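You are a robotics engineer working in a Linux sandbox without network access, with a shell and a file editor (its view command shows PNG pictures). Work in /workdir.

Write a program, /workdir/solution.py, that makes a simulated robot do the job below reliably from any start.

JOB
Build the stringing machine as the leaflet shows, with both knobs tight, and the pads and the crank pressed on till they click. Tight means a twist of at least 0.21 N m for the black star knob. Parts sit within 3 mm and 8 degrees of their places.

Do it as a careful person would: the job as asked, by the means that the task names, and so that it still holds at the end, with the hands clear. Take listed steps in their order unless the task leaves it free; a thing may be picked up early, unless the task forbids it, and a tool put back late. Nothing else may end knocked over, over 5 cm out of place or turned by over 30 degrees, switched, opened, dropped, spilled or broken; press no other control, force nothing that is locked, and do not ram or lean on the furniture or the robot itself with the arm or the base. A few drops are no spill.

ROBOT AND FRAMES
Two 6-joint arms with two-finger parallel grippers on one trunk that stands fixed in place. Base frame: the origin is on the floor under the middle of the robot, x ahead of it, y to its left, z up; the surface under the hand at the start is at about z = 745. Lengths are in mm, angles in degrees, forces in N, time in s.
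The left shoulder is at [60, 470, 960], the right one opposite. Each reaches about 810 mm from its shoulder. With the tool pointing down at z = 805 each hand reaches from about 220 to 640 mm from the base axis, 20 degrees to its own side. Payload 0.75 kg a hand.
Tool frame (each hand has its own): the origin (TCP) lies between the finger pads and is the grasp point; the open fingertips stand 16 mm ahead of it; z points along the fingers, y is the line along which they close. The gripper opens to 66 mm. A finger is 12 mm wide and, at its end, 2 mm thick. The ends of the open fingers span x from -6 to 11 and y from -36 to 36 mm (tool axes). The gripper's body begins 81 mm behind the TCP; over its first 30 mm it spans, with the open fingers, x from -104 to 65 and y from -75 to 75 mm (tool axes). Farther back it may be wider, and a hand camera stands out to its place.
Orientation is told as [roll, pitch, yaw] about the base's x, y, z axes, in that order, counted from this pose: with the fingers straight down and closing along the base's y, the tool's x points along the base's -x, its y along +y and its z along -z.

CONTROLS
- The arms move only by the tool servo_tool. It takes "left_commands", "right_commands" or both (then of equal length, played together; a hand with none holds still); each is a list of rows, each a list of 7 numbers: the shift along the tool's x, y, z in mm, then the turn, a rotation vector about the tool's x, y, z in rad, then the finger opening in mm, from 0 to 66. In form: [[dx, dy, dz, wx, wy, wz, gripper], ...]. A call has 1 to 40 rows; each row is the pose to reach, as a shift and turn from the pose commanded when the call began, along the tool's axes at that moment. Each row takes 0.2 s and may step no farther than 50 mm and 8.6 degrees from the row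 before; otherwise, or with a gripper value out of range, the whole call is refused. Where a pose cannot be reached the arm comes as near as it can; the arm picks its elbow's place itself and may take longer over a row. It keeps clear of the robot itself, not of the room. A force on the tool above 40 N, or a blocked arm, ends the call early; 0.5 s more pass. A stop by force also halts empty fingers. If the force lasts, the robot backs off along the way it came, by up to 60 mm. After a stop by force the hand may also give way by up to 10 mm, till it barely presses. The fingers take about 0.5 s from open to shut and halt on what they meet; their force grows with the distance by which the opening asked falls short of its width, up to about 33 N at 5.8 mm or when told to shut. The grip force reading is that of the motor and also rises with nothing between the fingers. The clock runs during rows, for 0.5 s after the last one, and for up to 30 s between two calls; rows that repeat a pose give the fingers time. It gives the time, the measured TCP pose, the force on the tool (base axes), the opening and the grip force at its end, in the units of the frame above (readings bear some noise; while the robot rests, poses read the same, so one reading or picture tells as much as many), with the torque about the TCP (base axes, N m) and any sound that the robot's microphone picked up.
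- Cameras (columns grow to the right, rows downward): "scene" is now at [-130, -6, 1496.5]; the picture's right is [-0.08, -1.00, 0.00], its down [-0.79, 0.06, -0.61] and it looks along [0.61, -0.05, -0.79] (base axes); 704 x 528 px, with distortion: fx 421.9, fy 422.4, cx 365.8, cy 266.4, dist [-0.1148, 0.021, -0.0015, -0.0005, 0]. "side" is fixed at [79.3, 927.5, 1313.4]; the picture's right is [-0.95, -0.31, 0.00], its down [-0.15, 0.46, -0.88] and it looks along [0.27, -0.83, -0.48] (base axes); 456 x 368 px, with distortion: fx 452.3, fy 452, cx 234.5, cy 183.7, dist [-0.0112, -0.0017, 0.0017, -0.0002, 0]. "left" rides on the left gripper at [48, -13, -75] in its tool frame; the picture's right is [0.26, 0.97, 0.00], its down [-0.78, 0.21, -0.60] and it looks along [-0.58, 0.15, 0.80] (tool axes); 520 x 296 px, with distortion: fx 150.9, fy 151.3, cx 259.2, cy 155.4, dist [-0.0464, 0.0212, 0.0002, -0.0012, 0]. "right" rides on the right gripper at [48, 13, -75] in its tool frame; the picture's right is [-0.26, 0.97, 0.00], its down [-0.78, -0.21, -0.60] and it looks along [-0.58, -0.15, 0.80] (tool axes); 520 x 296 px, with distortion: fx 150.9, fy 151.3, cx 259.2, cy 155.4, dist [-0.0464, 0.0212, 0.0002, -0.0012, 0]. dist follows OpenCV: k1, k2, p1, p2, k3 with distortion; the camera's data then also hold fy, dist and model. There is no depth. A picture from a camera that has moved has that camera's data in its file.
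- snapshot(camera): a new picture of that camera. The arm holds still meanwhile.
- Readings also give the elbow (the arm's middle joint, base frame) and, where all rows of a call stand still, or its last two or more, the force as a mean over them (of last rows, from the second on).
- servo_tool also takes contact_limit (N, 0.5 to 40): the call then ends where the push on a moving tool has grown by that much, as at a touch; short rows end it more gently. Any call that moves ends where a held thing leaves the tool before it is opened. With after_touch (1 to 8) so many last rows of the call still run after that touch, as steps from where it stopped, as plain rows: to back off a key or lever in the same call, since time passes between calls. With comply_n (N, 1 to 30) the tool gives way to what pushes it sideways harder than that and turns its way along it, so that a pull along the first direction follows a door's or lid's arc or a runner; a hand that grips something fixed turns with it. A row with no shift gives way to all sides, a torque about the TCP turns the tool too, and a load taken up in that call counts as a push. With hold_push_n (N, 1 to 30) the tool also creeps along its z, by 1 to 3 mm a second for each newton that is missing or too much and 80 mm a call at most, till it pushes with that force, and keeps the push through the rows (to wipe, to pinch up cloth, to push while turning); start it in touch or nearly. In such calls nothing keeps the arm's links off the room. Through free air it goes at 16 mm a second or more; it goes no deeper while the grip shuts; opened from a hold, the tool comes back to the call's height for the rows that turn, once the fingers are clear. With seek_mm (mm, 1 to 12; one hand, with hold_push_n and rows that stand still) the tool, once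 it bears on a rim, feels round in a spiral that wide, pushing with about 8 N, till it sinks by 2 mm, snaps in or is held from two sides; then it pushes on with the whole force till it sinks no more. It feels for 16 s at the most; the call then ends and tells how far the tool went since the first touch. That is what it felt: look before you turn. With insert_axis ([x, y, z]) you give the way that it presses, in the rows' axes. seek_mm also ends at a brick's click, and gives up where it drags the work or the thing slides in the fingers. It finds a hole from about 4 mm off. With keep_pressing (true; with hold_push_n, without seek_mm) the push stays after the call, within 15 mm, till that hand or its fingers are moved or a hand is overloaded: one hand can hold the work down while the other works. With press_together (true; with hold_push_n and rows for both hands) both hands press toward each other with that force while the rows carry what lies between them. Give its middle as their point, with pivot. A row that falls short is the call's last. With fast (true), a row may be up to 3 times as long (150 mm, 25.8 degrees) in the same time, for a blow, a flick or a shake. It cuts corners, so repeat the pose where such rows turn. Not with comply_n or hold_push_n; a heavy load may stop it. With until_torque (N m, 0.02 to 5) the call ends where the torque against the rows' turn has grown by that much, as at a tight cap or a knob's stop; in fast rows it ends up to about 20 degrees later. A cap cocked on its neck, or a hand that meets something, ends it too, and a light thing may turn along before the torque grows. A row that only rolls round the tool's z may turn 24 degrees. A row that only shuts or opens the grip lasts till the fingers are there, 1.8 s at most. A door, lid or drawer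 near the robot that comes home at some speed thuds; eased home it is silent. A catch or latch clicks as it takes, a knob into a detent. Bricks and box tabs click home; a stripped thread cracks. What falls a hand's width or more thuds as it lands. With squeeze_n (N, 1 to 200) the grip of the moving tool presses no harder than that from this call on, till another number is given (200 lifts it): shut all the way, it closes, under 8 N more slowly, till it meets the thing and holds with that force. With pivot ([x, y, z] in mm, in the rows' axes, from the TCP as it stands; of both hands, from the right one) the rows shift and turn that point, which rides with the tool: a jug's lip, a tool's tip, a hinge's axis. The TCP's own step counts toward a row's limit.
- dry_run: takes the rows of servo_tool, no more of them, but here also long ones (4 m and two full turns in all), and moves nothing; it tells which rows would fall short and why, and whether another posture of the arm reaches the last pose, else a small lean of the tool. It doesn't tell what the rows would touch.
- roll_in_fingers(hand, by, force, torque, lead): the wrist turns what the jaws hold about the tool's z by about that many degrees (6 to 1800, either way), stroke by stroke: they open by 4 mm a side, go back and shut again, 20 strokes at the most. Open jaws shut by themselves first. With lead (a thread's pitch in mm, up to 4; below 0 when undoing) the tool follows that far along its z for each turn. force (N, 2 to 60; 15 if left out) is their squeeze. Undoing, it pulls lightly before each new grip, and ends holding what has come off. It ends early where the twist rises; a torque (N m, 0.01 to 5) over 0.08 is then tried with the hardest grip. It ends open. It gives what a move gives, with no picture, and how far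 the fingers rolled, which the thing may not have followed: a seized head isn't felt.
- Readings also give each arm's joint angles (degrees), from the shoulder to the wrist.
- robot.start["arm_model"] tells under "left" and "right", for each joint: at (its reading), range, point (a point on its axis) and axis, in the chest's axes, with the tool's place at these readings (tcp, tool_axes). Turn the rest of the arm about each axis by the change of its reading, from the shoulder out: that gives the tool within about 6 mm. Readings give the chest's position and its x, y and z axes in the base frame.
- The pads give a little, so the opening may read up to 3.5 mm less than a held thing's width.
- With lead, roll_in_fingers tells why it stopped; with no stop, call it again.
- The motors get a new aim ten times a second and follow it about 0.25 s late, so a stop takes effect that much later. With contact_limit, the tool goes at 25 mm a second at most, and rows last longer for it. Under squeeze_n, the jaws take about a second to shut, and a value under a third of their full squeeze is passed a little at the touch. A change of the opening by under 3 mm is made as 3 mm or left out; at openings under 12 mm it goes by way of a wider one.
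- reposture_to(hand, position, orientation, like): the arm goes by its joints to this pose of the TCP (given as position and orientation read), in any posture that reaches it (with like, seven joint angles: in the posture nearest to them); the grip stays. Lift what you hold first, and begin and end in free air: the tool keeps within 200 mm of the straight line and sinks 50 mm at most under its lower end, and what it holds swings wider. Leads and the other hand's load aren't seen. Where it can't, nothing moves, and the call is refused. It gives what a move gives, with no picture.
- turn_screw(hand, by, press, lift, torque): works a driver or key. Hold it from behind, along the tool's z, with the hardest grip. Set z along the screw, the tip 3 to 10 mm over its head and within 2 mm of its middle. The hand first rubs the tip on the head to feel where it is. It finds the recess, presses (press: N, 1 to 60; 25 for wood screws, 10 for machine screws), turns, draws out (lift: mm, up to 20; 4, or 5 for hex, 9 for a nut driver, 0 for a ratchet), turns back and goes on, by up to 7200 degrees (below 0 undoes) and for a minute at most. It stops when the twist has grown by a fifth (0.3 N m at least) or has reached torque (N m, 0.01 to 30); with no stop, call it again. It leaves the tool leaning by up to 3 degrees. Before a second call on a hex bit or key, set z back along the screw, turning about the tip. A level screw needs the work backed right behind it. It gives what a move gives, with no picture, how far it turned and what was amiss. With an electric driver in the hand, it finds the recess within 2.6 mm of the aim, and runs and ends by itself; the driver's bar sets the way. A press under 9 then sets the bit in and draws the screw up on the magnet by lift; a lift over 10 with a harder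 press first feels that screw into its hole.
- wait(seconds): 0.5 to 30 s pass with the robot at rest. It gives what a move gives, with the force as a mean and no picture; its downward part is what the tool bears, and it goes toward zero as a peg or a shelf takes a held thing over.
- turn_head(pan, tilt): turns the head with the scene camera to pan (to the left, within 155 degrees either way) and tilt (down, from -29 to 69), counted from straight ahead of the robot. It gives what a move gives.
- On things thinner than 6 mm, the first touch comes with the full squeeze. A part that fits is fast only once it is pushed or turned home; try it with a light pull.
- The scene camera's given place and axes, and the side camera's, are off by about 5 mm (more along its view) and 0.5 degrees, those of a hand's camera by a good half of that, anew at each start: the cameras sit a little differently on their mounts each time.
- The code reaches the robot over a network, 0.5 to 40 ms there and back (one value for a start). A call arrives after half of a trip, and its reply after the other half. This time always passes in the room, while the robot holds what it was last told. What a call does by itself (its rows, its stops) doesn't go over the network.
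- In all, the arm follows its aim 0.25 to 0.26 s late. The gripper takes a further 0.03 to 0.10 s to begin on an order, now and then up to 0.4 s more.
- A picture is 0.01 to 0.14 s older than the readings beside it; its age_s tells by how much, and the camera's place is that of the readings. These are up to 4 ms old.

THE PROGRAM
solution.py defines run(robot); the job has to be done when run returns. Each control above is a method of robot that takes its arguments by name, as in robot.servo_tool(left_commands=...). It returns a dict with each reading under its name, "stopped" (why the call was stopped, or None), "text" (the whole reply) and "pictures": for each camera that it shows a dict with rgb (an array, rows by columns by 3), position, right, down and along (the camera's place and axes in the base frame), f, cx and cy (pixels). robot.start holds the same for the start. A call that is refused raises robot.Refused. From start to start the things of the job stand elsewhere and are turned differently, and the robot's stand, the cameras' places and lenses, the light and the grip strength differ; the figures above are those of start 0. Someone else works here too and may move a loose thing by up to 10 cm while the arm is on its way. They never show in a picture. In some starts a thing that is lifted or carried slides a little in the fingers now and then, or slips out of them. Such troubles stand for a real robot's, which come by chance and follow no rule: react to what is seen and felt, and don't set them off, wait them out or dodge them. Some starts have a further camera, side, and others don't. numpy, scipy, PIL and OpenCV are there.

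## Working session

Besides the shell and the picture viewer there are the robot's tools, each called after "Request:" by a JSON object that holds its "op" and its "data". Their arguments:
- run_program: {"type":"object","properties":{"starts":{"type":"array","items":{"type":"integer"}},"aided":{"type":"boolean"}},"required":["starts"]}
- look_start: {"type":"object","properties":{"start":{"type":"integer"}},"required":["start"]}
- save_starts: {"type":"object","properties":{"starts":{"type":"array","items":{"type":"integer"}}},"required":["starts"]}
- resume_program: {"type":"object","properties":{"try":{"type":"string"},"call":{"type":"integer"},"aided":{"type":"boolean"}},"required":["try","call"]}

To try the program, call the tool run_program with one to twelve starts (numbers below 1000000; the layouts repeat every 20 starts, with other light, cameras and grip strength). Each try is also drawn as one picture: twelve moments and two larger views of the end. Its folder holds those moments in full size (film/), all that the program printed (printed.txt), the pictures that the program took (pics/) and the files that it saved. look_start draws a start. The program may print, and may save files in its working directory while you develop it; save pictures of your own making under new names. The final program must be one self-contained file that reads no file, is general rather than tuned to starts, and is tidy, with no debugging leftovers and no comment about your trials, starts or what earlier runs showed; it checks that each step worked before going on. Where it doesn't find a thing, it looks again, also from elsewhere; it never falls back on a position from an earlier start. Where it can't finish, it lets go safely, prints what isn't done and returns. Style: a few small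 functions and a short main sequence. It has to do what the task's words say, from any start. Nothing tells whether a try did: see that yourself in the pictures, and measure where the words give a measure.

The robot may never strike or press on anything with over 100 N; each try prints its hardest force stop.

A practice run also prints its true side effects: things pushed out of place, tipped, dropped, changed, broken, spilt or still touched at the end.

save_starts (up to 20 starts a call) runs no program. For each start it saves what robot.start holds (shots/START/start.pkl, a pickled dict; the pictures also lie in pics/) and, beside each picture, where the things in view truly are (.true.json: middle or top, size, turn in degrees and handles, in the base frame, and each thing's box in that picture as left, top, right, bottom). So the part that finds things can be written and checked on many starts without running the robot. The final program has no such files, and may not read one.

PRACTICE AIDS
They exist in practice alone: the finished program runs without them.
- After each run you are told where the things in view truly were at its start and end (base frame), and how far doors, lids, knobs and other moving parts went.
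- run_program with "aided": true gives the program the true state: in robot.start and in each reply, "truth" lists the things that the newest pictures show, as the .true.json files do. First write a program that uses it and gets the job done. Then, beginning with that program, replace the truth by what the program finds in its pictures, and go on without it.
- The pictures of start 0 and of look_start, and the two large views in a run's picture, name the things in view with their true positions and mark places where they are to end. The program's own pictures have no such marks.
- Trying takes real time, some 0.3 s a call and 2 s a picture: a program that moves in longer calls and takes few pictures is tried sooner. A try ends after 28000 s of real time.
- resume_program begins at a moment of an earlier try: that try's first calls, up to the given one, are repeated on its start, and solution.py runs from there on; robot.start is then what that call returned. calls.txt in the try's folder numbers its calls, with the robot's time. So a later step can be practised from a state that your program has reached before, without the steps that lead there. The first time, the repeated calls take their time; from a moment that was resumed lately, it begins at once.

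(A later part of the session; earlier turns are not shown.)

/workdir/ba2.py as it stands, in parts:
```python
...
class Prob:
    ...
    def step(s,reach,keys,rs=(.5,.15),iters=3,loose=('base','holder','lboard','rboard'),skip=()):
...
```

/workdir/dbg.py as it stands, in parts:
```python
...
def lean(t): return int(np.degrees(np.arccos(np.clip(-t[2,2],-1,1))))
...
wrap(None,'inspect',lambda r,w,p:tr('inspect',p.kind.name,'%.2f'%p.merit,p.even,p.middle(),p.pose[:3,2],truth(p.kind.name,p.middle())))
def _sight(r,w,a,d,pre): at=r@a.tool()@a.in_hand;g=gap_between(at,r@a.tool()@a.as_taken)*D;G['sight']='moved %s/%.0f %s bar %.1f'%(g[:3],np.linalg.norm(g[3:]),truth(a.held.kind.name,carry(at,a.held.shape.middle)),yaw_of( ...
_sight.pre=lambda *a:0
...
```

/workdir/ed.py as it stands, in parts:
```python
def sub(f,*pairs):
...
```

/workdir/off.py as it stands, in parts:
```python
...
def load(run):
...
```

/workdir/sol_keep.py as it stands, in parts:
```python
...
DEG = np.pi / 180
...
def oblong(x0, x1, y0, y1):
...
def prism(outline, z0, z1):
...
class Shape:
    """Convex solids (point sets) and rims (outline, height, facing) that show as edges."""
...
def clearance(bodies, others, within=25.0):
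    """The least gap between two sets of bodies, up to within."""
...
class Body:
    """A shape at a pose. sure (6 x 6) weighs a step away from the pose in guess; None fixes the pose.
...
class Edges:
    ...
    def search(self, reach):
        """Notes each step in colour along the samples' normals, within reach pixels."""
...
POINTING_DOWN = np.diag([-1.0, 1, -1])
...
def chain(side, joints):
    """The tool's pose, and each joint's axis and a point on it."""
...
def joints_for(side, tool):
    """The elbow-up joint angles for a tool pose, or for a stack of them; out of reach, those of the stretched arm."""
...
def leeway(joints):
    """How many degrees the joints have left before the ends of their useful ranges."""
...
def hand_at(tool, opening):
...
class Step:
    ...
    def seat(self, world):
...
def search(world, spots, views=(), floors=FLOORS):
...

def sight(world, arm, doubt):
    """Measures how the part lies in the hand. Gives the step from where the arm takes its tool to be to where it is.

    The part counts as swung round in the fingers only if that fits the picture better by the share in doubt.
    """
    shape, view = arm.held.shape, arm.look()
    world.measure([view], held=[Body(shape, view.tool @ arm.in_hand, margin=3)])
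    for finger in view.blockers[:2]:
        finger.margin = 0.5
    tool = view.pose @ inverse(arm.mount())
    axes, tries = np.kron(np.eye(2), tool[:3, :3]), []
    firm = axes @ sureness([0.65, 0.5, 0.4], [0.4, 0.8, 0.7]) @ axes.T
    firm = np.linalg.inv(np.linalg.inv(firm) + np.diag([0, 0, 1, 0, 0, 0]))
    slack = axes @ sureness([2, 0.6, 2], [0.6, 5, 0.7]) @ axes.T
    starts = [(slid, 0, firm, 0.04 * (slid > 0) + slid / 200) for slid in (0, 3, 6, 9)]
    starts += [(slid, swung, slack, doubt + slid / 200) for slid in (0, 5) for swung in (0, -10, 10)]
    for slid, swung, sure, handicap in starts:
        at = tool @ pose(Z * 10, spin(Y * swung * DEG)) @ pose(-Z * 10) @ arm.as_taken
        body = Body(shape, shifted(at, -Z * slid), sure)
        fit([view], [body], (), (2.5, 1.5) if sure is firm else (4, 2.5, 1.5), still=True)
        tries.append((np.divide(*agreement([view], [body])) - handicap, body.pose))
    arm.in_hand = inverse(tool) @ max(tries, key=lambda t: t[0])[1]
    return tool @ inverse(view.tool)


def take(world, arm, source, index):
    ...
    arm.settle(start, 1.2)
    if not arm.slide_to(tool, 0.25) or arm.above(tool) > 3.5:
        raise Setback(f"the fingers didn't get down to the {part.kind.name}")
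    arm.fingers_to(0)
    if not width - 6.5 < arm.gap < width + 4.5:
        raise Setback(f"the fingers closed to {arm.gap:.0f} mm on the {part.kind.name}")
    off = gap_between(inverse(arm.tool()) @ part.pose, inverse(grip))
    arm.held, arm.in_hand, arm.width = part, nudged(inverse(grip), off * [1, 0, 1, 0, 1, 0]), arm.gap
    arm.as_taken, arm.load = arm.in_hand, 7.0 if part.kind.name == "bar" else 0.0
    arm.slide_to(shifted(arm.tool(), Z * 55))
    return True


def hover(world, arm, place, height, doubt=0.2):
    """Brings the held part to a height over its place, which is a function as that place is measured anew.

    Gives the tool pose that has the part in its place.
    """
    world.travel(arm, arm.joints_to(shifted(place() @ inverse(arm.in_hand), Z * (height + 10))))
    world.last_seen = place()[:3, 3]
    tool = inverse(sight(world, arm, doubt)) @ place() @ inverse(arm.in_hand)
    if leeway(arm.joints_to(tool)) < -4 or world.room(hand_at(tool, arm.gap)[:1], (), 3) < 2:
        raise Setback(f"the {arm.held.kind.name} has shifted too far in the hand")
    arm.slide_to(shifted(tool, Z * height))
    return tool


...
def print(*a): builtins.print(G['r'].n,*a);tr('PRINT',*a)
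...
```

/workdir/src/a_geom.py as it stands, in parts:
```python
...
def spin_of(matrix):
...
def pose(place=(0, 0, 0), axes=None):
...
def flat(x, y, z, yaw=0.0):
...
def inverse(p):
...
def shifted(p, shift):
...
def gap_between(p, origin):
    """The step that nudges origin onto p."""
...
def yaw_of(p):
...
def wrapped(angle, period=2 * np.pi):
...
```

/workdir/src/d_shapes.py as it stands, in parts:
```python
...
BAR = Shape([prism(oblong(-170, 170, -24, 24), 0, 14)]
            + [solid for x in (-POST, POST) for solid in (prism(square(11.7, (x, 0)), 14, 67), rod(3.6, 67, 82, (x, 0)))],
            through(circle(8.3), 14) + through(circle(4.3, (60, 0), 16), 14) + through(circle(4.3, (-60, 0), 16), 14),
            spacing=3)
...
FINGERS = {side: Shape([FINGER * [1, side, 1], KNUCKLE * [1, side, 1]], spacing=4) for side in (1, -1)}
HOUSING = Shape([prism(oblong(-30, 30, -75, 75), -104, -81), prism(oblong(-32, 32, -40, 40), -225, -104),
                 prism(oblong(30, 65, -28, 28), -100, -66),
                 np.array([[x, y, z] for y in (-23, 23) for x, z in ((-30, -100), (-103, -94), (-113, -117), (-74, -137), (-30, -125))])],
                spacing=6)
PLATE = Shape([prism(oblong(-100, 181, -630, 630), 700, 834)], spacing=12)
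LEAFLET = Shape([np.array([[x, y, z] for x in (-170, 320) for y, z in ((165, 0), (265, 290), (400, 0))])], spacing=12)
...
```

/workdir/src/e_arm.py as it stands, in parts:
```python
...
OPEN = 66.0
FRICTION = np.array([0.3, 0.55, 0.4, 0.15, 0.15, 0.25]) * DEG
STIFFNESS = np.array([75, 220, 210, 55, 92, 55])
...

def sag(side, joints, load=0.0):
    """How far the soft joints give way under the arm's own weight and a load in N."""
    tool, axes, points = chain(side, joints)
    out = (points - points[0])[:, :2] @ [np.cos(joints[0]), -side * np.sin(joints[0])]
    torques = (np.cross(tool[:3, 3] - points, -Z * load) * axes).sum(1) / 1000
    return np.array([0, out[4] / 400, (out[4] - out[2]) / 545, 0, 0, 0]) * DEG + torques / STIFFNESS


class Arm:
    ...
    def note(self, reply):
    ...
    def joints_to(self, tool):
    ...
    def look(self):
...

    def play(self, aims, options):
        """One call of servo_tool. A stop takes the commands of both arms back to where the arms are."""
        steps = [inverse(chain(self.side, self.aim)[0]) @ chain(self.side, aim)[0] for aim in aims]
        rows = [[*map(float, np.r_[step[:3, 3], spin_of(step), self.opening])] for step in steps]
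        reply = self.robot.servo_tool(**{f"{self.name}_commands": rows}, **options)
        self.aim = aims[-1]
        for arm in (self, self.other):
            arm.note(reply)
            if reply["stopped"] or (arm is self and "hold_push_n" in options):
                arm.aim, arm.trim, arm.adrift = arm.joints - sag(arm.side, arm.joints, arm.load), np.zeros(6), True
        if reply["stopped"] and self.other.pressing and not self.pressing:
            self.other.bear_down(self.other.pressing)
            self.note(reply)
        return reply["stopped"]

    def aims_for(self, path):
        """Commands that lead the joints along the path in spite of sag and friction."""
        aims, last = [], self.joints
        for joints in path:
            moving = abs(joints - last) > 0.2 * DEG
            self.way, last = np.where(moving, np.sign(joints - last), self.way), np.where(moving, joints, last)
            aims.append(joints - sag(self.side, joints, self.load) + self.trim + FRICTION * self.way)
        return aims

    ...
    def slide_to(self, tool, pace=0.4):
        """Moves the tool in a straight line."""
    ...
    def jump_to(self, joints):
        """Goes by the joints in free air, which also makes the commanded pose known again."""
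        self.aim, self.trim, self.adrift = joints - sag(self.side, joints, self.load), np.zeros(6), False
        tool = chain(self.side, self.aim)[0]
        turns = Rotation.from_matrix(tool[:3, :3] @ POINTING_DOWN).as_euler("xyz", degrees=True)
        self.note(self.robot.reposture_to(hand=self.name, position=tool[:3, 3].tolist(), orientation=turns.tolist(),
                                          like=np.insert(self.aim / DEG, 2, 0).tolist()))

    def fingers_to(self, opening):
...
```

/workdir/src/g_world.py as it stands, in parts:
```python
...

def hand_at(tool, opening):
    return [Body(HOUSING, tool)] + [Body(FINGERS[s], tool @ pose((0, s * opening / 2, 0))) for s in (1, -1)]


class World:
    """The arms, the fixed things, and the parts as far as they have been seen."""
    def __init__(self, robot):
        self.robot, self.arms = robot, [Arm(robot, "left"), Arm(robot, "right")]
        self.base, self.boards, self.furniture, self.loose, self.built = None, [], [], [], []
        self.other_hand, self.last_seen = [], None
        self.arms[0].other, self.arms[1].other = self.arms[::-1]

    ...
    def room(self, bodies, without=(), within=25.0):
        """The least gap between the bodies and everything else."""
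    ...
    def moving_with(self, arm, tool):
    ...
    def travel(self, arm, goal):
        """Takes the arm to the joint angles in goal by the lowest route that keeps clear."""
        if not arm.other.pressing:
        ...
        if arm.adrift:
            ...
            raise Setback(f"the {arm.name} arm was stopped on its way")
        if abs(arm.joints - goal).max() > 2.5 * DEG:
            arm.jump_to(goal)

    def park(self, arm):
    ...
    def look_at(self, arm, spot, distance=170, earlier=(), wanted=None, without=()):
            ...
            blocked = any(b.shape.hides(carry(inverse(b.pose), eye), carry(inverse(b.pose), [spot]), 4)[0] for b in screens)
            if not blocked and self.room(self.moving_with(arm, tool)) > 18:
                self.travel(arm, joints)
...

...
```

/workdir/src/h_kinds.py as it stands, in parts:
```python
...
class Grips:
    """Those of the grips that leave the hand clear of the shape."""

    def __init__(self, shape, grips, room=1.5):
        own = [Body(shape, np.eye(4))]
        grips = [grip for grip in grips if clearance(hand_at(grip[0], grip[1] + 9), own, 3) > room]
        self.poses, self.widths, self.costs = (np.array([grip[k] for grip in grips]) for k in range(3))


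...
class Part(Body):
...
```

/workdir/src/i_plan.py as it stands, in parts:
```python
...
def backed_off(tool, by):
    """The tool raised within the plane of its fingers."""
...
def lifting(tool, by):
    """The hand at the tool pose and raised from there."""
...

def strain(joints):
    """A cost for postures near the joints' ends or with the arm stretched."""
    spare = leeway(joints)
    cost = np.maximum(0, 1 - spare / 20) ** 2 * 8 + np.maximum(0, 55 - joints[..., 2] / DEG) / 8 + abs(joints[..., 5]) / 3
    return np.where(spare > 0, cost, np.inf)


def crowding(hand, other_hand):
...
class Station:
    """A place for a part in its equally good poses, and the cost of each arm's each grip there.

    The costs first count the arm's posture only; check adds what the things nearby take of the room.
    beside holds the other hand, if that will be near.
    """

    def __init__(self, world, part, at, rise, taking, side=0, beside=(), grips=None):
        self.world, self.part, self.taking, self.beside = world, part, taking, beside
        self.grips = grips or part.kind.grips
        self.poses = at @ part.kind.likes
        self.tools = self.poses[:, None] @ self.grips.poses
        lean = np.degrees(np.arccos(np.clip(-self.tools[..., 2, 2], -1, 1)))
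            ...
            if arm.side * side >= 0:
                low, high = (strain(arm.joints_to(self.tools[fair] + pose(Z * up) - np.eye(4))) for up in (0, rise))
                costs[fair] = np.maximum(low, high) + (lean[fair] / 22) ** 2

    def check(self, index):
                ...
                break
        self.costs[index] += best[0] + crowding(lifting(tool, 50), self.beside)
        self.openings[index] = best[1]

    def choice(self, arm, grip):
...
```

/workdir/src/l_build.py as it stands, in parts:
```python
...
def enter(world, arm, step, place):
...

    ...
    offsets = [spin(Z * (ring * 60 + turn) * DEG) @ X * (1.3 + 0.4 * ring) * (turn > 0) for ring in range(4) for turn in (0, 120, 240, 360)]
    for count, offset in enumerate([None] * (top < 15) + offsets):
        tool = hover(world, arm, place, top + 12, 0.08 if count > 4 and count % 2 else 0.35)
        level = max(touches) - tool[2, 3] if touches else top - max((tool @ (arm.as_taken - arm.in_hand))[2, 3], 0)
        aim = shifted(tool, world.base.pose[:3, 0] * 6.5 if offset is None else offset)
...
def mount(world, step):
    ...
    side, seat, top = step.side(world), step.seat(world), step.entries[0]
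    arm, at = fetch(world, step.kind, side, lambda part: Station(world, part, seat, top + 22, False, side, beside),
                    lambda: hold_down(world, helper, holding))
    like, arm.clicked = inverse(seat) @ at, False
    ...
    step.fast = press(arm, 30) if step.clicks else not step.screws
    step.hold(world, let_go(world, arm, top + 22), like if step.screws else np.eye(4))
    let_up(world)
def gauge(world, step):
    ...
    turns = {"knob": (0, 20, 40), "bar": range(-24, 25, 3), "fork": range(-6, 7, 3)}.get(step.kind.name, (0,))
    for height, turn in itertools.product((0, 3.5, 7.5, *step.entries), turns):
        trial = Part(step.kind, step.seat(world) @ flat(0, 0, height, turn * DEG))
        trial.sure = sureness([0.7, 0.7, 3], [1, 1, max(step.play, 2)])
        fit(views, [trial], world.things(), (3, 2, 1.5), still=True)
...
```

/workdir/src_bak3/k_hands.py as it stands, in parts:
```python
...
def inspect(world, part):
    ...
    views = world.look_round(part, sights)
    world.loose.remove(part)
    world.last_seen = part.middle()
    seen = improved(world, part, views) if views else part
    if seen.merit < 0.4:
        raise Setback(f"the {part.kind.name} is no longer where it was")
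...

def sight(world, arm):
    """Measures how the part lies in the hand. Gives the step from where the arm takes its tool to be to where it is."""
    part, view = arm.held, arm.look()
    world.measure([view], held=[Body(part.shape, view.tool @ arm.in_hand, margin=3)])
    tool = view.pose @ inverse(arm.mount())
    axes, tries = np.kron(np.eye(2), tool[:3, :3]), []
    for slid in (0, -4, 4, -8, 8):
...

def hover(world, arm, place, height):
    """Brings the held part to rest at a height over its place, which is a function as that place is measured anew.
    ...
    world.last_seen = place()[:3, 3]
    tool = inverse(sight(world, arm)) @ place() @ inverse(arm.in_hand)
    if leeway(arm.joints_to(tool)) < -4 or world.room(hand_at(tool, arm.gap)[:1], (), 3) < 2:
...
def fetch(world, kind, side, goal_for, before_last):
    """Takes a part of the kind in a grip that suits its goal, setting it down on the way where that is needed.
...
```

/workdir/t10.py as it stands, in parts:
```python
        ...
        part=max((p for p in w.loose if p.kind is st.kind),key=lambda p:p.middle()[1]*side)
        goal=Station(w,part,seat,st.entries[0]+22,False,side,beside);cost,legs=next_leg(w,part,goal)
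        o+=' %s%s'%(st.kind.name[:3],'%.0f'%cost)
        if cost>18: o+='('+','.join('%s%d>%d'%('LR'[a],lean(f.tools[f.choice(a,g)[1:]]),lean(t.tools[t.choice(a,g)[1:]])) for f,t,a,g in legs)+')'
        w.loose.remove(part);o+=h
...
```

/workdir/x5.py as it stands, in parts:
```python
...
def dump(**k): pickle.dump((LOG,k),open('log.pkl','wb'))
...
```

```bash
cd /workdir && cat > t21.py <<'E'
from rv import *
np.set_printoptions(precision=0,suppress=True,linewidth=200)
d=pickle.load(open('runs/038_start56/dry.pkl','rb'))
d=[e for e in d if "robot's body" in e[4] or 'every row' in e[4]]
bad=np.array(["robot's body" in e[4] for e in d])
for x,y0,y1,z in ((181,380,560,866),(185,380,560,872),(181,360,580,866),(170,380,560,866),(181,400,540,866)):
    P=[Body(Shape([prism(oblong(-100, 181, -630, 630), 700, 834)]+[prism(oblong(-60,x,*sorted((s*y0,s*y1))),834,z) for s in (1,-1)],spacing=12),np.eye(4))]
    c=np.array([clearance(hand_at(t,op),P,40) for side,t,op,_,text in d])
    print(x,y0,y1,z,[(m,int(sum(bad&(c>m))),int(sum(~bad&(c<=m)))) for m in (5,8,11,14,18)])
for (side,t,op,_,text),cc,b in zip(d,c,bad):
    if b and cc>11: print(side,op,cc,t[:3,3],joints_for(side,t)/DEG)
for side,j in ((-1,[24.4,5.4,148.7,-46.9,55.5,-121.1]),(1,[58.4,16.3,128.9,6.5,39,-132.7]),(1,[57.1,17,128.9,9.3,38.7,-136.1])):
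    print(clearance(hand_at(chain(side,np.array(j)*DEG)[0],58),P,40))
E
python t21.py; cat src/h_search.py | sed -n 1,193p
```

```text
181 380 560 866 [(5, 17, 81), (8, 10, 111), (11, 1, 149), (14, 1, 198), (18, 1, 248)]
185 380 560 872 [(5, 9, 102), (8, 6, 134), (11, 1, 182), (14, 1, 233), (18, 1, 275)]
181 360 580 866 [(5, 17, 93), (8, 10, 124), (11, 1, 160), (14, 1, 207), (18, 1, 254)]
170 380 560 866 [(5, 22, 66), (8, 17, 91), (11, 8, 124), (14, 3, 166), (18, 1, 223)]
181 400 540 866 [(5, 19, 74), (8, 12, 100), (11, 3, 138), (14, 2, 182), (18, 1, 237)]
1 20 18.13690905700048 [178. 678. 814.] [-48.   4. 142. -23.  41. -94.]
1 20 14.617436958599683 [172. 378. 895.] [ 38. -20. 146.   1.  70. -89.]
-1 66 11.076229550975654 [ 230. -616.  829.] [-54. -11. 159.  49.  21.  84.]
20.105576888223823
3.027530717685977
1.6992021080734503


# ---------------------------------------------------------------- finding loose parts

CELL, BINS = 3.0, 8
FLOORS = (TABLE, TABLE + BOARD, TABLE + DECK)


def paints(view, base):
    """For each pixel, how much it looks like each of the parts' colours."""
    if view.paints is not None:
        return view.paints
    red, green, blue = np.moveaxis((view.smooth + 3) / (table_grey(view, base) + 3), 2, 0)
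    light = (red + green + blue) / 3

    def over(value, limit, spread):
        return np.clip((value - limit) / spread + 0.5, 0, 1)

    plain = over(blue / red, 0.68, 0.2) * over(red / blue, 0.75, 0.2) * over(red / green, 0.8, 0.1)
    view.paints = np.dstack([over(red / green, 1.8, 0.4), over(green / blue, 2.15, 0.5) * over(green / red, 0.62, 0.1),
                             over(green / red, 1.25, 0.2) * over(green / blue, 1.2, 0.2), plain * over(-light, -0.55, 0.15),
                             plain * over(light, 0.55, 0.15), over(red / blue, 1.5, 0.3) * over(green / red, 0.6, 0.1)]).astype(np.float16)
    return view.paints


class Evidence:
    """Colours and level edges in a grid of cells over the table, as a mean over several pictures."""

    def __init__(self, world, views, spots, height):
        self.corner = np.r_[spots[:, :2].min(0) - 60, TABLE]
        xs, ys = (np.arange(self.corner[k], spots[:, k].max() + 60, CELL) for k in (0, 1))
        self.grid = np.stack(np.meshgrid(xs, ys, indexing="ij"), -1)
        self.wanted = cKDTree(spots[:, :2]).query(self.grid)[0] < 50
        sums = np.zeros((int(height / CELL) + 1, len(xs), len(ys), 9), np.float32)
        for view in views:
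            layers = np.dstack([paints(view, world.base), view.free_of(world.furniture[:1] + world.built)]).astype(np.float32)
            for k, total in enumerate(sums):
                points = level(self.grid[::4, ::4].reshape(-1, 2) + 1.5 * CELL, TABLE + k * CELL)
                rays = points - view.pose[:3, 3]
                span = np.linalg.norm(rays, axis=1)
                worth = np.minimum(view.focal[0] / span, 0.7) ** 2 * np.clip(-rays[:, 2] / span * 2 - 0.9, 0, 1)
                coarse = np.c_[view.pixels(points), worth].reshape(*self.grid[::4, ::4].shape[:2], 3).astype(np.float32)
                fine = cv2.resize(coarse, None, fx=4, fy=4)[:len(xs), :len(ys)]
                where = np.ascontiguousarray(fine[..., :2])
                colours = cv2.remap(view.smooth, where, None, cv2.INTER_LINEAR, borderMode=cv2.BORDER_REPLICATE)
                shares = np.dstack([cv2.remap(part, where, None, cv2.INTER_LINEAR) for part in (layers[..., :4], layers[..., 4:])])
                total += np.dstack([shares[..., :6], *self.steps(colours), 1 + 0 * fine[..., 2]]) * (shares[..., 6:] * fine[..., 2:])
        means = np.moveaxis(sums[..., :8] / (sums[..., 8:] + 0.08), -1, 0)
        turns = np.arange(BINS, dtype=np.float32) * 2 * np.pi / BINS
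        self.maps = np.array([*means[:6], *(means[6] * np.cos(t) + means[7] * np.sin(t) for t in turns)], np.float32)

    @staticmethod
    def steps(colours):
        """The strength of the edges times the cosine and the sine of twice their heading."""
        dx, dy = (cv2.Sobel(np.sqrt(colours), cv2.CV_32F, *order) for order in ((0, 1), (1, 0)))
        xx, yy, xy = (cv2.transform(a * b, np.ones((1, 3))) for a, b in ((dx, dx), (dy, dy), (dx, dy)))
        return (yy - xx) / (xx + yy + 12), -2 * xy / (xx + yy + 12)

    def score(self, kind, at):
        """How well the part fits at each cell, set at the given pose from there."""
        shape, turn = kind.shape, at[:3, :3]
        tangents = shape.tangents @ turn.T
        rows = np.flatnonzero(shape.sharp & (abs(tangents[:, 2]) < 0.3) & (np.maximum(shape.n0 @ turn[2], shape.n1 @ turn[2]) > 0.7))
        rows = rows[shape.hides(turn[2] * 1e3, shape.points[rows]) == 0]
        rows = rows[::len(rows) // 70 + 1]
        headings = np.round(np.arctan2(tangents[rows, 1], tangents[rows, 0]) / np.pi * BINS).astype(int) % BINS
        halo = carry(at, kind.halo)
        worth = 0.4 if kind.colour in (PALE, BROWN) else 1.0
        total = np.zeros(self.grid.shape[:2], np.float32)
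        for points, channels, weight in ((carry(at, shape.points[rows]), 6 + headings, len(rows) / (len(rows) + 20)),
                                         (carry(at, kind.core), [kind.colour] * 99, worth),
                                         (halo[halo[:, 2] > 0], [kind.colour] * 99, -worth * (worth == 1))):
            for (i, j, k), channel in zip(np.round(points / CELL).astype(int), channels):
                cut = self.maps[channel, min(k, self.maps.shape[1] - 1), max(i, 0):, max(j, 0):]
                part = total[max(-i, 0):, max(-j, 0):][:len(cut), :cut.shape[1]]
                part += cut[:len(part), :part.shape[1]] * np.float32(weight / len(points))
        return total

    def likely(self, kind, floors, count):
        """For the best few places, the best pose in each way of lying."""
        tries = []
        for rest in kind.rests:
            period = 360 / kind.turns if abs(rest[2, 2]) > 0.9 else 360
            yaws = np.arange(0, period, min(20, 330 / kind.shape.radius) if period > 15 else period)
            poses = [laid(kind.shape, spin(Z * yaw * DEG) @ rest, floor - TABLE) for yaw in yaws for floor in floors]
            scores = np.array([self.score(kind, at) for at in poses])
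            tries.append((scores.max(0), scores.argmax(0), poses))
        best, places = np.where(self.wanted, np.max([t[0] for t in tries], 0), -9), []
        for _ in range(count):
            apart = np.linalg.norm(self.grid - self.grid[np.unravel_index(best.argmax(), best.shape)], axis=2)
            cells = [np.unravel_index(np.where(apart < 12, scores, -9).argmax(), apart.shape) for scores, _, _ in tries]
            places += [shifted(poses[which[cell]], np.r_[self.grid[cell], TABLE])
                       for cell, (scores, which, poses) in zip(cells, tries) if scores[cell] > max(0.75 * best.max(), 0.4)]
            best[apart < max(16, 0.5 * kind.shape.radius)] = -9
        return places

    def rule_out(self, part):
        """Nothing else lies where this part does."""
        points = carry(part.pose, part.shape.points)[:, :2]
        self.wanted &= cKDTree(points).query(self.grid, distance_upper_bound=9)[0] > 8


def laid(shape, axes, floor):
    """The pose with these axes that has the shape's middle over the origin and its lowest point on the floor."""
    return pose(np.r_[-(axes @ shape.middle)[:2], floor - (shape.corners @ axes[2]).min()], axes)


def leanings(world, shape, at):
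    """The pose set down on what is under it: as it is and, across an edge, also tipped toward the lower side."""
    middle, ways = carry(at, shape.middle), level(circle(1), 0)
    heights = world.ground(middle + ways * min(shape.radius, 50))
    downhill = unit((heights.mean() - heights) @ ways)
    poses = []
    for tilt in (0, 8, 18) if np.ptp(heights) else (0,):
        turned = pose(middle) @ pose(axes=spin(np.cross(Z, downhill) * tilt * DEG)) @ pose(-middle) @ at
        points = carry(turned, shape.points)
        poses.append(shifted(turned, Z * (world.ground(points) - points[:, 2]).max()))
    return poses + [at] if abs(poses[0][2, 3] - at[2, 3]) > 3 else poses


def refit(world, part, views):
    """Fits a loose part to several pictures, lays it exactly level if it nearly is, and notes its merit."""
    kind, blockers = part.kind, world.things([part]) + world.furniture[:1]
    part.guess, part.sure = part.pose, sureness([6, 6, 4], [10, 10, 15])
    fit(views, [part], blockers, (5, 3, 2, 1.5), still=True)
    if kind.reversible and part.pose[2, 2] < 0:
        part.pose = part.pose @ pose(2 * part.shape.middle, ON_HEAD)
    axes = part.pose[:3, :3]
    up = max((like[:3, :3] @ rest[2] for rest in kind.rests for like in kind.likes), key=lambda up: up @ axes[2])
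    floor = min(FLOORS, key=lambda z: abs(z - carry(part.pose, part.shape.corners)[:, 2].min()))
    even = shifted(laid(part.shape, spin(np.cross(axes @ up, Z)) @ axes, floor), part.middle() * [1, 1, 0])
    part.even = abs(carry(even - part.pose, part.shape.corners)[:, 2]).max() < 2.8
    if part.even:
        part.pose = part.guess = even
        part.sure = sureness([4, 4, 0.05], [0.05, 0.05, 10])
        fit(views, [part], blockers, (2, 1.5), still=True)
    part.sure, part.merit = None, merit(world, part, views)
    return part


def merit(world, part, views):
    """How well the pictures bear the part out, in its edges and its colour; 0 to 1."""
    blockers = world.things([part]) + world.furniture[:1]
    borne, shown = agreement(views, [part], blockers)
    core, shares = carry(part.pose, part.kind.core), [0.5]
    for view in views:
        pixels = view.pixels(core)
        column, row = pixels[view.inside(pixels) & view.unhidden(core, blockers + view.blockers)].round().astype(int).T
        shares += list(paints(view, world.base)[row, column, part.kind.colour].astype(float))
    return borne / (shown + 3) * min(1, 0.4 + np.mean(shares))


def improved(world, part, views):
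    """The part refitted, also turned by quarters about its thickest piece or slid along its length if that fits better."""
    best, centre = refit(world, Part(part.kind, part.pose), views), pose(part.kind.core.mean(0))
    changes = [centre @ pose(axes=spin(turn * 90 * DEG)) @ inverse(centre) for turn in (X, -X, Y, -Y, 2 * X, 2 * Y, Z / 3)
               if len(part.kind.rests) > 1] + [pose(X * by) for by in (-30, -20, -10, 10, 20, 30) if part.shape is BAR]
    for _ in range(2):
        start = best
        for change in changes:
            best = max(best, refit(world, Part(part.kind, start.pose @ change), views), key=lambda p: p.merit)
        if best.merit < start.merit + 0.03:
            break
    return best


def best_views(views, spot, count=6):
    views = [view for view in views if view.inside(view.pixels(spot[None]), 8)[0] and view.unhidden(spot[None], view.blockers)[0]]
    return sorted(views, key=lambda view: np.sum((view.pose[:3, 3] - spot) ** 2) ** 1.5
                  / view.focal[0] ** 2 / max(view.pose[2, 3] - spot[2], 1))[:count]


def has_room(world, part):
    core = carry(part.pose, part.kind.core)
    return all(other.shape.distance(carry(inverse(other.pose), core), 0) > -1.5 for other in world.things())


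def find_parts(world, views, spots, floors=FLOORS[:2]):
    """Adds to the loose parts those that are missing and that the views show near the spots."""
    evidence = Evidence(world, views, spots, max(floors) - TABLE + 48)
    for part in world.loose:
        evidence.rule_out(part)
    for kind in filter(world.lacking, KINDS.values()):
        found = []
        for at in evidence.likely(kind, floors, world.lacking(kind) + 2):
            seen = best_views(views, carry(at, kind.shape.middle))
            found += [refit(world, Part(kind, start), seen) for start in leanings(world, kind.shape, at) if seen]
        for part in sorted(found, key=lambda p: -p.merit):
            if world.lacking(kind) and part.merit > 0.3 and has_room(world, part):
                part = part if part.plain() else improved(world, part, best_views(views, part.middle()))
                if part.merit > 0.42:
                    world.loose.append(part)
                    evidence.rule_out(part)
```

```bash
cd /workdir && cat ds.py; python - <<'E'
import json,glob
for f in glob.glob('shots/4/pics/*scene*.true.json')+glob.glob('shots/4/*scene*.true.json'):
    d=json.load(open(f));print(f,type(d));print(str(d)[:1500])
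E
```

```text
from fake import *
NAMES={'white bearing ring':'ring','turntable bar':'bar','yellow lock pin':'pin','black tower':'tower','support fork':'fork','toothed wheel':'wheel','green string drum':'drum','black star knob':'knob','red side pad':'pad','winding crank':'crank'}
def dataset(run):
    L,k=load(run);w,_=dry_world(0);w.base=Body(BASE,k['base']);w.boards=[Body(BOARDS[s],p) for s,p in zip((1,-1),k['boards'])];w.furniture=[Body(s,p) for s,p in zip((PLATE,LEAFLET),k['fur'])]
    for a,e in zip(w.arms,k['errors']): a.errors=e
    T=[]
    for t in k['T']:
        if t['name'] in NAMES and not any(t['name']==u['name'] and np.abs(np.subtract(t['centre'],u['centre'])).max()<3 for u in T): T.append(t)
    return w,L,[(NAMES[t['name']],t['centre']+k['off'],t['yaw'],t['tilt']) for t in T]
shots/4/pics/000_scene.true.json <class 'dict'>
{'time_s': 0.0, 'things': [{'name': 'white bearing ring', 'centre': [370.0, 141.0, 757.0], 'size': [54.0, 54.0, 12.0], 'yaw': -6.0, 'tilt': 14, 'foot_top_z': [744.0, 770.0], 'box': [296, 217, 317, 238]}, {'name': 'turntable bar', 'centre': [442.0, -166.0, 786.0], 'size': [340.0, 48.0, 82.0], 'yaw': 75.0, 'tilt': 0, 'foot_top_z': [745.0, 827.0], 'box': [356, 176, 478, 223]}, {'name': 'yellow lock pin', 'centre': [500.0, 289.0, 775.0], 'size': [20.0, 20.0, 42.0], 'yaw': 88.0, 'tilt': 0, 'foot_top_z': [754.0, 796.0], 'box': [250, 181, 259, 195]}, {'name': 'black tower', 'centre': [569.0, 318.0, 776.0], 'size': [40.0, 40.0, 45.0], 'yaw': 107.0, 'tilt': 0, 'foot_top_z': [754.0, 799.0], 'box': [239, 159, 260, 182]}, {'name': 'support fork', 'centre': [656.0, 195.0, 765.0], 'size': [90.0, 162.0, 22.0], 'yaw': 178.0, 'tilt': 0, 'foot_top_z': [754.0, 776.0], 'box': [266, 141, 306, 165]}, {'name': 'black tower', 'centre': [523.0, -568.0, 776.0],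 'size': [40.0, 40.0, 45.0], 'yaw': 86.0, 'tilt': 0, 'foot_top_z': [754.0, 799.0], 'box': [533, 165, 556, 186]}, {'name': 'support fork', 'centre': [683.0, -527.0, 765.0], 'size': [90.0, 162.0, 22.0], 'yaw': -120.0, 'tilt': 0, 'foot_top_z': [754.0, 776.0], 'box': [509, 129, 535, 164]}, {'name': 'toothed wheel', 'centre': [427.0, -423.0, 759.0], 'size': [56.0, 56.0, 10.0], 'yaw': 86.0, 'tilt': 0, 'foot_top_z': [754.0, 764.0], 'box': [495, 197, 516, 214]}, {'name': 'green string drum', 'centre': [522.0, -428.0, 771.0], 'size': [44.0, 44.0, 34.0], 
```

```bash
cd /workdir && cat fake.py; ls runs | tail -30 | tr '\n' ' '; python - <<'E'
import pickle,glob,numpy as np,re
np.set_printoptions(precision=0,suppress=True)
seen={}
for f in sorted(glob.glob('runs/*/state_*.pkl')):
    s=int(re.search(r'start(\d+)',f)[1])%20
    d=pickle.load(open(f,'rb'));seen[s]=(d['base'],d['fur'][0][:3,3])
for s in sorted(seen): b,f=seen[s];print(s,b[:3,3]-f*[1,1,0],np.degrees(np.arctan2(b[1,0],b[0,0])).round())
E
```

```text
from off import *
LAY=pickle.load(open('/workdir/layouts.pkl','rb'))
class DryArm(Arm):
    def __init__(s,name,pic):
        s.name=name;s.side=1 if name=='left' else -1;s.errors=np.zeros(18);s.gap=66;s.pic=pic;s.opening=66;s.held=s.in_hand=None;s.load=0;s.joints=parked(s.side);s.pressing=0;s.adrift=False
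    def follow(s,c,pace=1): s.joints=c[-1];return True
    def look(s):
        w=View(s.pic);w.joints=s.joints;w.gap=66;s.place_view(w);return w
def dry_world(s):
    st=pickle.load(open(f'/workdir/shots/{s}/start.pkl','rb'));w=World.__new__(World);w.arms=[DryArm(n,st['pictures'][n]) for n in ('left','right')]
    w.arms[0].other,w.arms[1].other=w.arms[::-1];B,boards,T=LAY[s];w.base=Body(BASE,B);w.boards=[Body(BOARDS[k],p) for k,p in zip((1,-1),boards)]
    w.furniture=[Body(PLATE,np.eye(4)),Body(LEAFLET,B)];w.loose=[];w.built=[];w.helper=None;w.other_hand=[];return w,T
028_start41 028_start42 028_start43 028_start45 028_start46 028_start47 028_start48 028_start49 028_start50 028_start51 029_start41 030_start41 031_start41 032_start41 033_start42 033_start45 033_start46 034_start45 035_start41 036_start44 036_start52 036_start53 036_start54 036_start55 036_start56 036_start57 036_start58 036_start59 037_start56 038_start56 0 [441.  74. 745.] -90.0
1 [486.  27. 745.] -90.0
2 [486.  24. 745.] -90.0
3 [488. 124. 745.] -90.0
4 [584. -73. 745.] -89.0
5 [440. -75. 745.] -90.0
6 [491.  26. 745.] -90.0
7 [485.  77. 745.] -90.0
8 [441.  74. 745.] -90.0
9 [490.  71. 745.] -90.0
10 [437. -28. 745.] -90.0
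11 [537.  86. 745.] -89.0
12 [481. -24. 745.] -90.0
13 [439. -28. 745.] -90.0
14 [491. -79. 745.] -90.0
15 [482. 122. 745.] -90.0
16 [441. -22. 745.] -90.0
17 [493.  26. 745.] -90.0
18 [490.  32. 745.] -89.0
19 [435. -28. 745.] -90.0
```

```bash
cd /workdir && cp -r src src_bak4 && cp layouts.pkl layouts_old.pkl && python - <<'E'
import pickle,glob,numpy as np,re
np.set_printoptions(precision=0,suppress=True)
L=pickle.load(open('layouts.pkl','rb'));seen={}
for f in sorted(glob.glob('runs/*/state_*.pkl')):
    s=int(re.search(r'start(\d+)',f)[1])%20
    seen[s]=pickle.load(open(f,'rb'))
new={}
for s in range(20):
    d=seen[s];f=d['fur'][0][:3,3]*[1,1,0]
    def sh(p): p=p.copy();p[:3,3]-=f;return p
    B=sh(d['base']);print(s,(B-L[s][0])[:3,3],[(sh(b)-o)[:3,3] for b,o in zip(d['boards'],L[s][1])],[(t['centre'],t['yaw']) for t in L[s][2] if t['name']=='turntable bar'][:1])
    new[s]=(B,[sh(b) for b in d['boards']],L[s][2])
pickle.dump(new,open('layouts.pkl','wb'))
E
```

```text
0 [ 6. 12.  0.] [array([ 3., 19.,  0.]), array([ 6., 12., -0.])] [([269.0, -31.0, 786.0], 95.0)]
1 [-13.  -8.  -0.] [array([-14., -12.,   0.]), array([-11.,  -9.,  -0.])] [([339.0, 0.0, 786.0], 106.0)]
2 [-13.  -1.  -0.] [array([-10.,  -4.,  -0.]), array([-12.,   1.,  -0.])] [([311.0, -78.0, 786.0], -81.0)]
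3 [-17.  -7.   0.] [array([ -8., -18.,  -0.]), array([-25.,  -2.,  -0.])] [([320.0, 58.0, 786.0], -111.0)]
4 [-1. 55. -0.] [array([-5.,  4., -0.]), array([ 1., -2., -0.])] [([442.0, -166.0, 786.0], 75.0)]
5 [-2.  2.  0.] [array([-1.,  5.,  0.]), array([-3.,  2., -0.])] [([279.0, -162.0, 786.0], -77.0)]
6 [ 5. -1. -0.] [array([9., 7., 0.]), array([ 4., -3., -0.])] [([289.0, 34.0, 786.0], -87.0)]
7 [0. 6. 0.] [array([-5., 13.,  0.]), array([ 1.,  4., -0.])] [([330.0, -8.0, 786.0], 95.0)]
8 [-1. -0. -0.] [array([ 1., -2.,  0.]), array([-1.,  1., -0.])] [([268.0, -10.0, 786.0], -89.0)]
9 [ 6. -9.  0.] [array([  4., -10.,   0.]), array([  7., -12.,  -0.])] [([345.0, 8.0, 786.0], -96.0)]
10 [ 3. -5. -0.] [array([ 4., -6.,  0.]), array([-0., -5., -0.])] [([256.0, -141.0, 786.0], -83.0)]
11 [3. 6. 0.] [array([-6.,  8.,  0.]), array([14.,  1., -0.])] [([381.0, 66.0, 786.0], -105.0)]
12 [6. 7. 0.] [array([ 6., 12.,  0.]), array([12.,  6., -0.])] [([314.0, -144.0, 786.0], -85.0)]
13 [-5.  3. -0.] [array([-5.,  7.,  0.]), array([-5.,  2., -0.])] [([239.0, -32.0, 786.0], 100.0)]
14 [ 6. -8.  0.] [array([12., -4.,  0.]), array([  7., -10.,  -0.])] [([338.0, -109.0, 786.0], 100.0)]
15 [1. 0. 0.] [array([6., 2., 0.]), array([-3.,  3., -0.])] [([330.0, 30.0, 786.0], -92.0)]
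16 [13. -2.  0.] [array([20.,  5.,  0.]), array([20., -3., -0.])] [([246.0, -67.0, 786.0], -94.0)]
17 [18.  1. -0.] [array([21., 12.,  0.]), array([13.,  0., -0.])] [([327.0, -81.0, 786.0], -83.0)]
18 [13. -0. -0.] [array([ 7., 11.,  0.]), array([42.,  0.,  0.])] [([347.0, -5.0, 786.0], 78.0)]
19 [-4.  4.  0.] [array([-3.,  6.,  0.]), array([-7.,  5., -0.])] [([247.0, -133.0, 786.0], -92.0)]
```

```bash
cd /workdir && cat ed.py && python - <<'E'
from ed import sub
sub('src/e_arm.py','FRICTION = np.array([0.3, 0.55, 0.4, 0.15, 0.15, 0.25]) * DEG','FRICTION = np.array([0.3, 0.22, 0.2, 0.11, 0.1, 0.3]) * DEG',
'''            aims.append(joints - sag(self.side, joints, self.load) + self.trim + FRICTION * self.way)
''','''            give = sag(self.side, joints, self.load)
            aims.append(joints - give + self.trim + (FRICTION + 0.42 * abs(give)) * self.way)
''',
'''    def play(self, aims, options):
        """One call of servo_tool. A stop takes the commands of both arms back to where the arms are."""
        steps = [inverse(chain(self.side, self.aim)[0]) @ chain(self.side, aim)[0] for aim in aims]
        rows = [[*map(float, np.r_[step[:3, 3], spin_of(step), self.opening])] for step in steps]
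        reply = self.robot.servo_tool(**{f"{self.name}_commands": rows}, **options)
''','''    def rows_to(self, tools):
        steps = [inverse(chain(self.side, self.aim)[0]) @ tool for tool in tools]
        return {f"{self.name}_commands": [[*map(float, np.r_[step[:3, 3], spin_of(step), self.opening])] for step in steps]}

    def may_go(self, tool):
        """Whether the robot lets the hand come this near to its own body."""
        tool = shifted(chain(self.side, self.joints_to(tool))[0], -5 * (X + Z))
        return (clearance(hand_at(tool, OPEN), [Body(PLATE, np.eye(4))], 45) >= 45
                or "no clear posture" not in self.robot.dry_run(**self.rows_to([tool]))["text"])

    def play(self, aims, options):
        """One call of servo_tool. A stop takes the commands of both arms back to where the arms are."""
        reply = self.robot.servo_tool(**self.rows_to([chain(self.side, aim)[0] for aim in aims]), **options)
''',
'''        self.aim, self.trim, self.adrift = joints - sag(self.side, joints, self.load), np.zeros(6), False
        tool = chain(self.side, self.aim)[0]
        turns = Rotation.from_matrix(tool[:3, :3] @ POINTING_DOWN).as_euler("xyz", degrees=True)
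        self.note(self.robot.reposture_to(hand=self.name, position=tool[:3, 3].tolist(), orientation=turns.tolist(),
                                          like=np.insert(self.aim / DEG, 2, 0).tolist()))
''','''        aim = joints - sag(self.side, joints, self.load)
        tool = chain(self.side, aim)[0]
        turns = Rotation.from_matrix(tool[:3, :3] @ POINTING_DOWN).as_euler("xyz", degrees=True)
        try:
            self.note(self.robot.reposture_to(hand=self.name, position=tool[:3, 3].tolist(), orientation=turns.tolist(),
                                              like=np.insert(aim / DEG, 2, 0).tolist()))
            self.aim, self.trim, self.adrift = aim, np.zeros(6), False
        except self.robot.Refused:
            self.lose_track()

    def lose_track(self):
        """Takes the commanded pose to be where the arm is."""
        self.aim, self.trim, self.adrift = self.joints - sag(self.side, self.joints, self.load), np.zeros(6), True
''',
'''                arm.aim, arm.trim, arm.adrift = arm.joints - sag(arm.side, arm.joints, arm.load), np.zeros(6), True
''','''                arm.lose_track()
''',
'''def sag(side''','''def hand_at(tool, opening):
    return [Body(HOUSING, tool)] + [Body(FINGERS[s], tool @ pose((0, s * opening / 2, 0))) for s in (1, -1)]


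def sag(side''')
sub('src/g_world.py','''def hand_at(tool, opening):
    return [Body(HOUSING, tool)] + [Body(FINGERS[s], tool @ pose((0, s * opening / 2, 0))) for s in (1, -1)]


''','',
'''        self.other_hand, self.last_seen = [], None
''','''        self.other_hand, self.last_seen, self.failed_grips = [], None, []
''',
'''        if abs(arm.joints - goal).max() > 2.5 * DEG:
            arm.jump_to(goal)
''','''        if abs(arm.joints - goal).max() > 2.5 * DEG:
            arm.jump_to(goal)
''',
'self.room(self.moving_with(arm, tool)) > 18:','self.room(self.moving_with(arm, tool)) > 18 and arm.may_go(tool):')
sub('src/d_shapes.py','PLATE = Shape([prism(oblong(-100, 181, -630, 630), 700, 834)], spacing=12)',
'PLATE = Shape([prism(oblong(-100, 181, -630, 630), 700, 834)] + [prism(oblong(-60, 175, y - 85, y + 85), 834, 866) for y in (470, -470)],\n              spacing=12)')
sub('src/i_plan.py','''def strain(joints):
    """A cost for postures near the joints' ends or with the arm stretched."""
    spare = leeway(joints)
    cost = np.maximum(0, 1 - spare / 20) ** 2 * 8 + np.maximum(0, 55 - joints[..., 2] / DEG) / 8 + abs(joints[..., 5]) / 3
    return np.where(spare > 0, cost, np.inf)
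''','''def strain(joints, load=0.0):
    """A cost for postures near the joints' ends or with the arm stretched, the more so under a load."""
    spare, bend = leeway(joints), joints[..., 2] / DEG
    cost = np.maximum(0, 1 - spare / 20) ** 2 * 8 + abs(joints[..., 5]) / 3
    return np.where(spare > 0, cost + np.maximum(0, 55 - bend) / 8 + load * np.maximum(0, 78 - bend) / 20, np.inf)
''',
'''    beside holds the other hand, if that will be near.
    """

    def __init__(self, world, part, at, rise, taking, side=0, beside=(), grips=None):''','''    beside holds the other hand, if that will be near; swings are headings in degrees that will do as well.
    """

    def __init__(self, world, part, at, rise, taking, side=0, beside=(), grips=None, swings=(0,)):''',
'''        self.poses = at @ part.kind.likes
''','''        self.poses = np.concatenate([at @ flat(0, 0, 0, swing * DEG) @ part.kind.likes for swing in swings])
''',
'''                low, high = (strain(arm.joints_to(self.tools[fair] + pose(Z * up) - np.eye(4))) for up in (0, rise))
                costs[fair] = np.maximum(low, high) + (lean[fair] / 22) ** 2
''','''                low, high = (arm.joints_to(self.tools[fair] + pose(Z * up) - np.eye(4)) for up in (0, rise))
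                costs[fair] = np.maximum(strain(low, self.grips.load), strain(high, self.grips.load)) + (lean[fair] / 22) ** 2
        self.costs += np.repeat(np.sqrt(np.abs(swings)) * 0.7, part.kind.turns)[:, None]
''',
'''        self.costs[index] += best[0] + crowding(lifting(tool, 50), self.beside)
''','''        if best[1] and not all(world.arms[index[0]].may_go(backed_off(tool, up)) for up in (0, 60)):
            best = np.inf, None
        failures = sum(np.linalg.norm(gap_between(tool, failed) * np.repeat([1, 40], 3)) < 20 for failed in world.failed_grips)
        self.costs[index] += best[0] + crowding(lifting(tool, 50), self.beside) + 4 * failures ** 2
''')
sub('src/h_kinds.py','''    """Those of the grips that leave the hand clear of the shape."""

    def __init__(self, shape, grips, room=1.5):
        own = [Body(shape, np.eye(4))]
''','''    """Those of the grips that leave the hand clear of the shape; load is the weight in N that they bear."""

    def __init__(self, shape, grips, room=1.5):
        own, self.load = [Body(shape, np.eye(4))], 7.0 * (shape is BAR)
''')
sub('src/k_hands.py','''def sight(world, arm, doubt):
    """Measures how the part lies in the hand. Gives the step from where the arm takes its tool to be to where it is.

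    The part counts as swung round in the fingers only if that fits the picture better by the share in doubt.
    """
''','''def sight(world, arm):
    """Measures how the part lies in the hand. Gives the step from where the arm takes its tool to be to where it is.

    It counts as slid or swung round in the fingers only if that fits the picture clearly better, a small part the more so.
    """
''',
'''    starts = [(slid, 0, firm, 0.04 * (slid > 0) + slid / 200) for slid in (0, 3, 6, 9)]
    starts += [(slid, swung, slack, doubt + slid / 200) for slid in (0, 5) for swung in (0, -10, 10)]
''','''    doubt = np.clip((20 / shape.radius) ** 2, 0.03, 0.35)
    starts = [(slid, 0, firm, 0.08 * (slid > 0) + slid / 100) for slid in (0, 3, 6, 9)]
    starts += [(slid, swung, slack, doubt + slid / 50) for slid in (0, 5) for swung in (0, -10, 10)]
''',
'def hover(world, arm, place, height, doubt=0.2):','def hover(world, arm, place, height):','sight(world, arm, doubt))','sight(world, arm))',
'''    world.loose.remove(part)
    arm.slide_to(start)
''','''    world.loose.remove(part)
    world.failed_grips.append(tool)
    arm.slide_to(start)
''',
'''    arm.as_taken, arm.load = arm.in_hand, 7.0 if part.kind.name == "bar" else 0.0
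    arm.slide_to(shifted(arm.tool(), Z * 55))
''','''    arm.as_taken, arm.load = arm.in_hand, source.grips.load
    arm.slide_to(shifted(arm.tool(), Z * 55))
    world.failed_grips.pop()
''')
sub('src/l_build.py','''    for count, offset in enumerate([None] * (top < 15) + offsets):
        tool = hover(world, arm, place, top + 12, 0.08 if count > 4 and count % 2 else 0.35)
''','''    for offset in [None] * (top < 15) + offsets:
        tool = hover(world, arm, place, top + 12)
''',
'''    arm, at = fetch(world, step.kind, side, lambda part: Station(world, part, seat, top + 22, False, side, beside),
''','''    swings = range(-30, 31, 10) if step.kind.name == "bar" else (0,)
    arm, at = fetch(world, step.kind, side, lambda part: Station(world, part, seat, top + 22, False, side, beside, swings=swings),
''',
'''top + 22), like if step.screws else np.eye(4))''','''top + 22), flat(0, 0, 0, wrapped(yaw_of(like), 2 * np.pi / step.kind.turns)))''',
'''    for height, turn in itertools.product((0, 3.5, 7.5, *step.entries), turns):
        trial = Part(step.kind, step.seat(world) @ flat(0, 0, height, turn * DEG))
''','''    for height, turn in itertools.product((0, 3.5, 7.5, *step.entries), turns):
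        trial = Part(step.kind, step.seat(world) @ flat(0, 0, height, heading + turn * DEG))
''',
'''    tries = []
    turns = {"knob"''','''    tries, heading = [], yaw_of(inverse(step.seat(world)) @ part.pose) * (step.kind.name == "bar")
    turns = {"knob"''')
sub('dbg.py','def _sight(r,w,a,d,pre)','def _sight(r,w,a,pre)')
sub('fake.py',"    def look(s):","    def may_go(s,tool): return clearance(hand_at(tool,40),[Body(PLATE,np.eye(4))],20)>11\n    def look(s):","w.other_hand=[];","w.other_hand=[];w.failed_grips=[];")
sub('t10.py',"False,side,beside);","False,side,beside,swings=range(-30,31,10) if st.kind.name=='bar' else (0,));",
"        if cost>18: o+=","        if st.kind.name=='bar': o+=str([(round(wrapped(yaw_of(inverse(seat)@t.poses[t.choice(a,g)[1]]),np.pi)/DEG),round(w.arms[a].joints_to(t.tools[t.choice(a,g)[1:]])[2]/DEG),round(w.arms[a].joints_to(f.tools[f.choice(a,g)[1:]])[2]/DEG),lean(t.tools[t.choice(a,g)[1:]]),float(part.kind.grips.costs[g])) for f,t,a,g in legs])\n        if cost>18: o+=")
E
cat off.py | head -20; grep -n "def wrapped" -A3 src/a_geom.py; ./mk.sh; (python t10.py 0 1 2 3 4 5 6 7 8 9 > a.txt &  python t10.py 10 11 12 13 14 15 16 17 18 19 > b.txt; wait); cat a.txt b.txt
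```

```text
def sub(f,*pairs):
    p='/workdir/'+(f if '/' in f or f=='dbg.py' else 'src/'+f);s=open(p).read()
    for a,b in zip(pairs[::2],pairs[1::2]):
        assert s.count(a)==1,(f,s.count(a),a);s=s.replace(a,b)
    open(p,'w').write(s)
from lib import *
from vw import *
def draw(view,bodies,z=2,box=None,gam=.75,blockers=(),tag=''):
    im=(255*(view.rgb[:,:,::-1]/255.)**gam).astype(np.uint8)
    x0,y0,x1,y1=box or (0,0,im.shape[1],im.shape[0])
    im=cv2.resize(im[y0:y1,x0:x1],None,fx=z,fy=z,interpolation=cv2.INTER_CUBIC)
    if bodies:
      E=Edges(view,bodies,blockers)
      if len(E.at):
        E.search(1.5);tr=E.misfit(E.points(),1.2)[1]
        for k,u in enumerate(E.at):
            c=(0,255,0) if tr[k]>.15 else (255,0,255)
            x,y=np.round((u-[x0,y0]+.5)*z-.5).astype(int)
            if 0<=x<im.shape[1] and 0<=y<im.shape[0]: im[y:y+1+(z>2),x:x+1+(z>2)]=c
    cv2.putText(im,tag,(4,14),0,.5,(255,255,0))
    return im
def around(v,pt,r=60):
    h,w=v.rgb.shape[:2];u=v.pixels(np.array([pt]))[0].astype(int);x=np.clip(u[0]-r,0,w-2*r);y=np.clip(u[1]-r,0,h-2*r);return (x,y,x+2*r,y+2*r)
class FakeArm(Arm):
    def __init__(s,name,errors=None):
73:def wrapped(angle, period=2 * np.pi):
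74-    return (angle + period / 2) % period - period / 2
75-
76-Traceback (most recent call last):
  File "<stdin>", line 160, in <module>
  File "/workdir/ed.py", line 2, in sub
    p='/workdir/'+(f if '/' in f or f=='dbg.py' else 'src/'+f);s=open(p).read()
                                                                 ~~~~^^^
FileNotFoundError: [Errno 2] No such file or directory: '/workdir/src/fake.py'
Traceback (most recent call last):
  File "/workdir/t10.py", line 26, in <module>
    goal=Station(w,part,seat,st.entries[0]+22,False,side,beside);cost,legs=next_leg(w,part,goal)
                                                                           ~~~~~~~~^^^^^^^^^^^^^
  File "/workdir/src/i_plan.py", line 145, in next_leg
    cost, legs = best_chain(source, goal, [])
                 ~~~~~~~~~~^^^^^^^^^^^^^^^^^^
  File "/workdir/src/i_plan.py", line 138, in best_chain
    station.check(index)
    ~~~~~~~~~~~~~^^^^^^^
  File "/workdir/src/i_plan.py", line 70, in check
    failures = sum(np.linalg.norm(gap_between(tool, failed) * np.repeat([1, 40], 3)) < 20 for failed in world.failed_grips)
                                                                                                        ^^^^^^^^^^^^^^^^^^
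AttributeError: 'World' object has no attribute 'failed_grips'
Traceback (most recent call last):
  File "/workdir/t10.py", line 26, in <module>
    goal=Station(w,part,seat,st.entries[0]+22,False,side,beside);cost,legs=next_leg(w,part,goal)
                                                                           ~~~~~~~~^^^^^^^^^^^^^
  File "/workdir/src/i_plan.py", line 145, in next_leg
    cost, legs = best_chain(source, goal, [])
                 ~~~~~~~~~~^^^^^^^^^^^^^^^^^^
  File "/workdir/src/i_plan.py", line 138, in best_chain
    station.check(index)
    ~~~~~~~~~~~~~^^^^^^^
  File "/workdir/src/i_plan.py", line 70, in check
    failures = sum(np.linalg.norm(gap_between(tool, failed) * np.repeat([1, 40], 3)) < 20 for failed in world.failed_grips)
                                                                                                        ^^^^^^^^^^^^^^^^^^
AttributeError: 'World' object has no attribute 'failed_grips'
```

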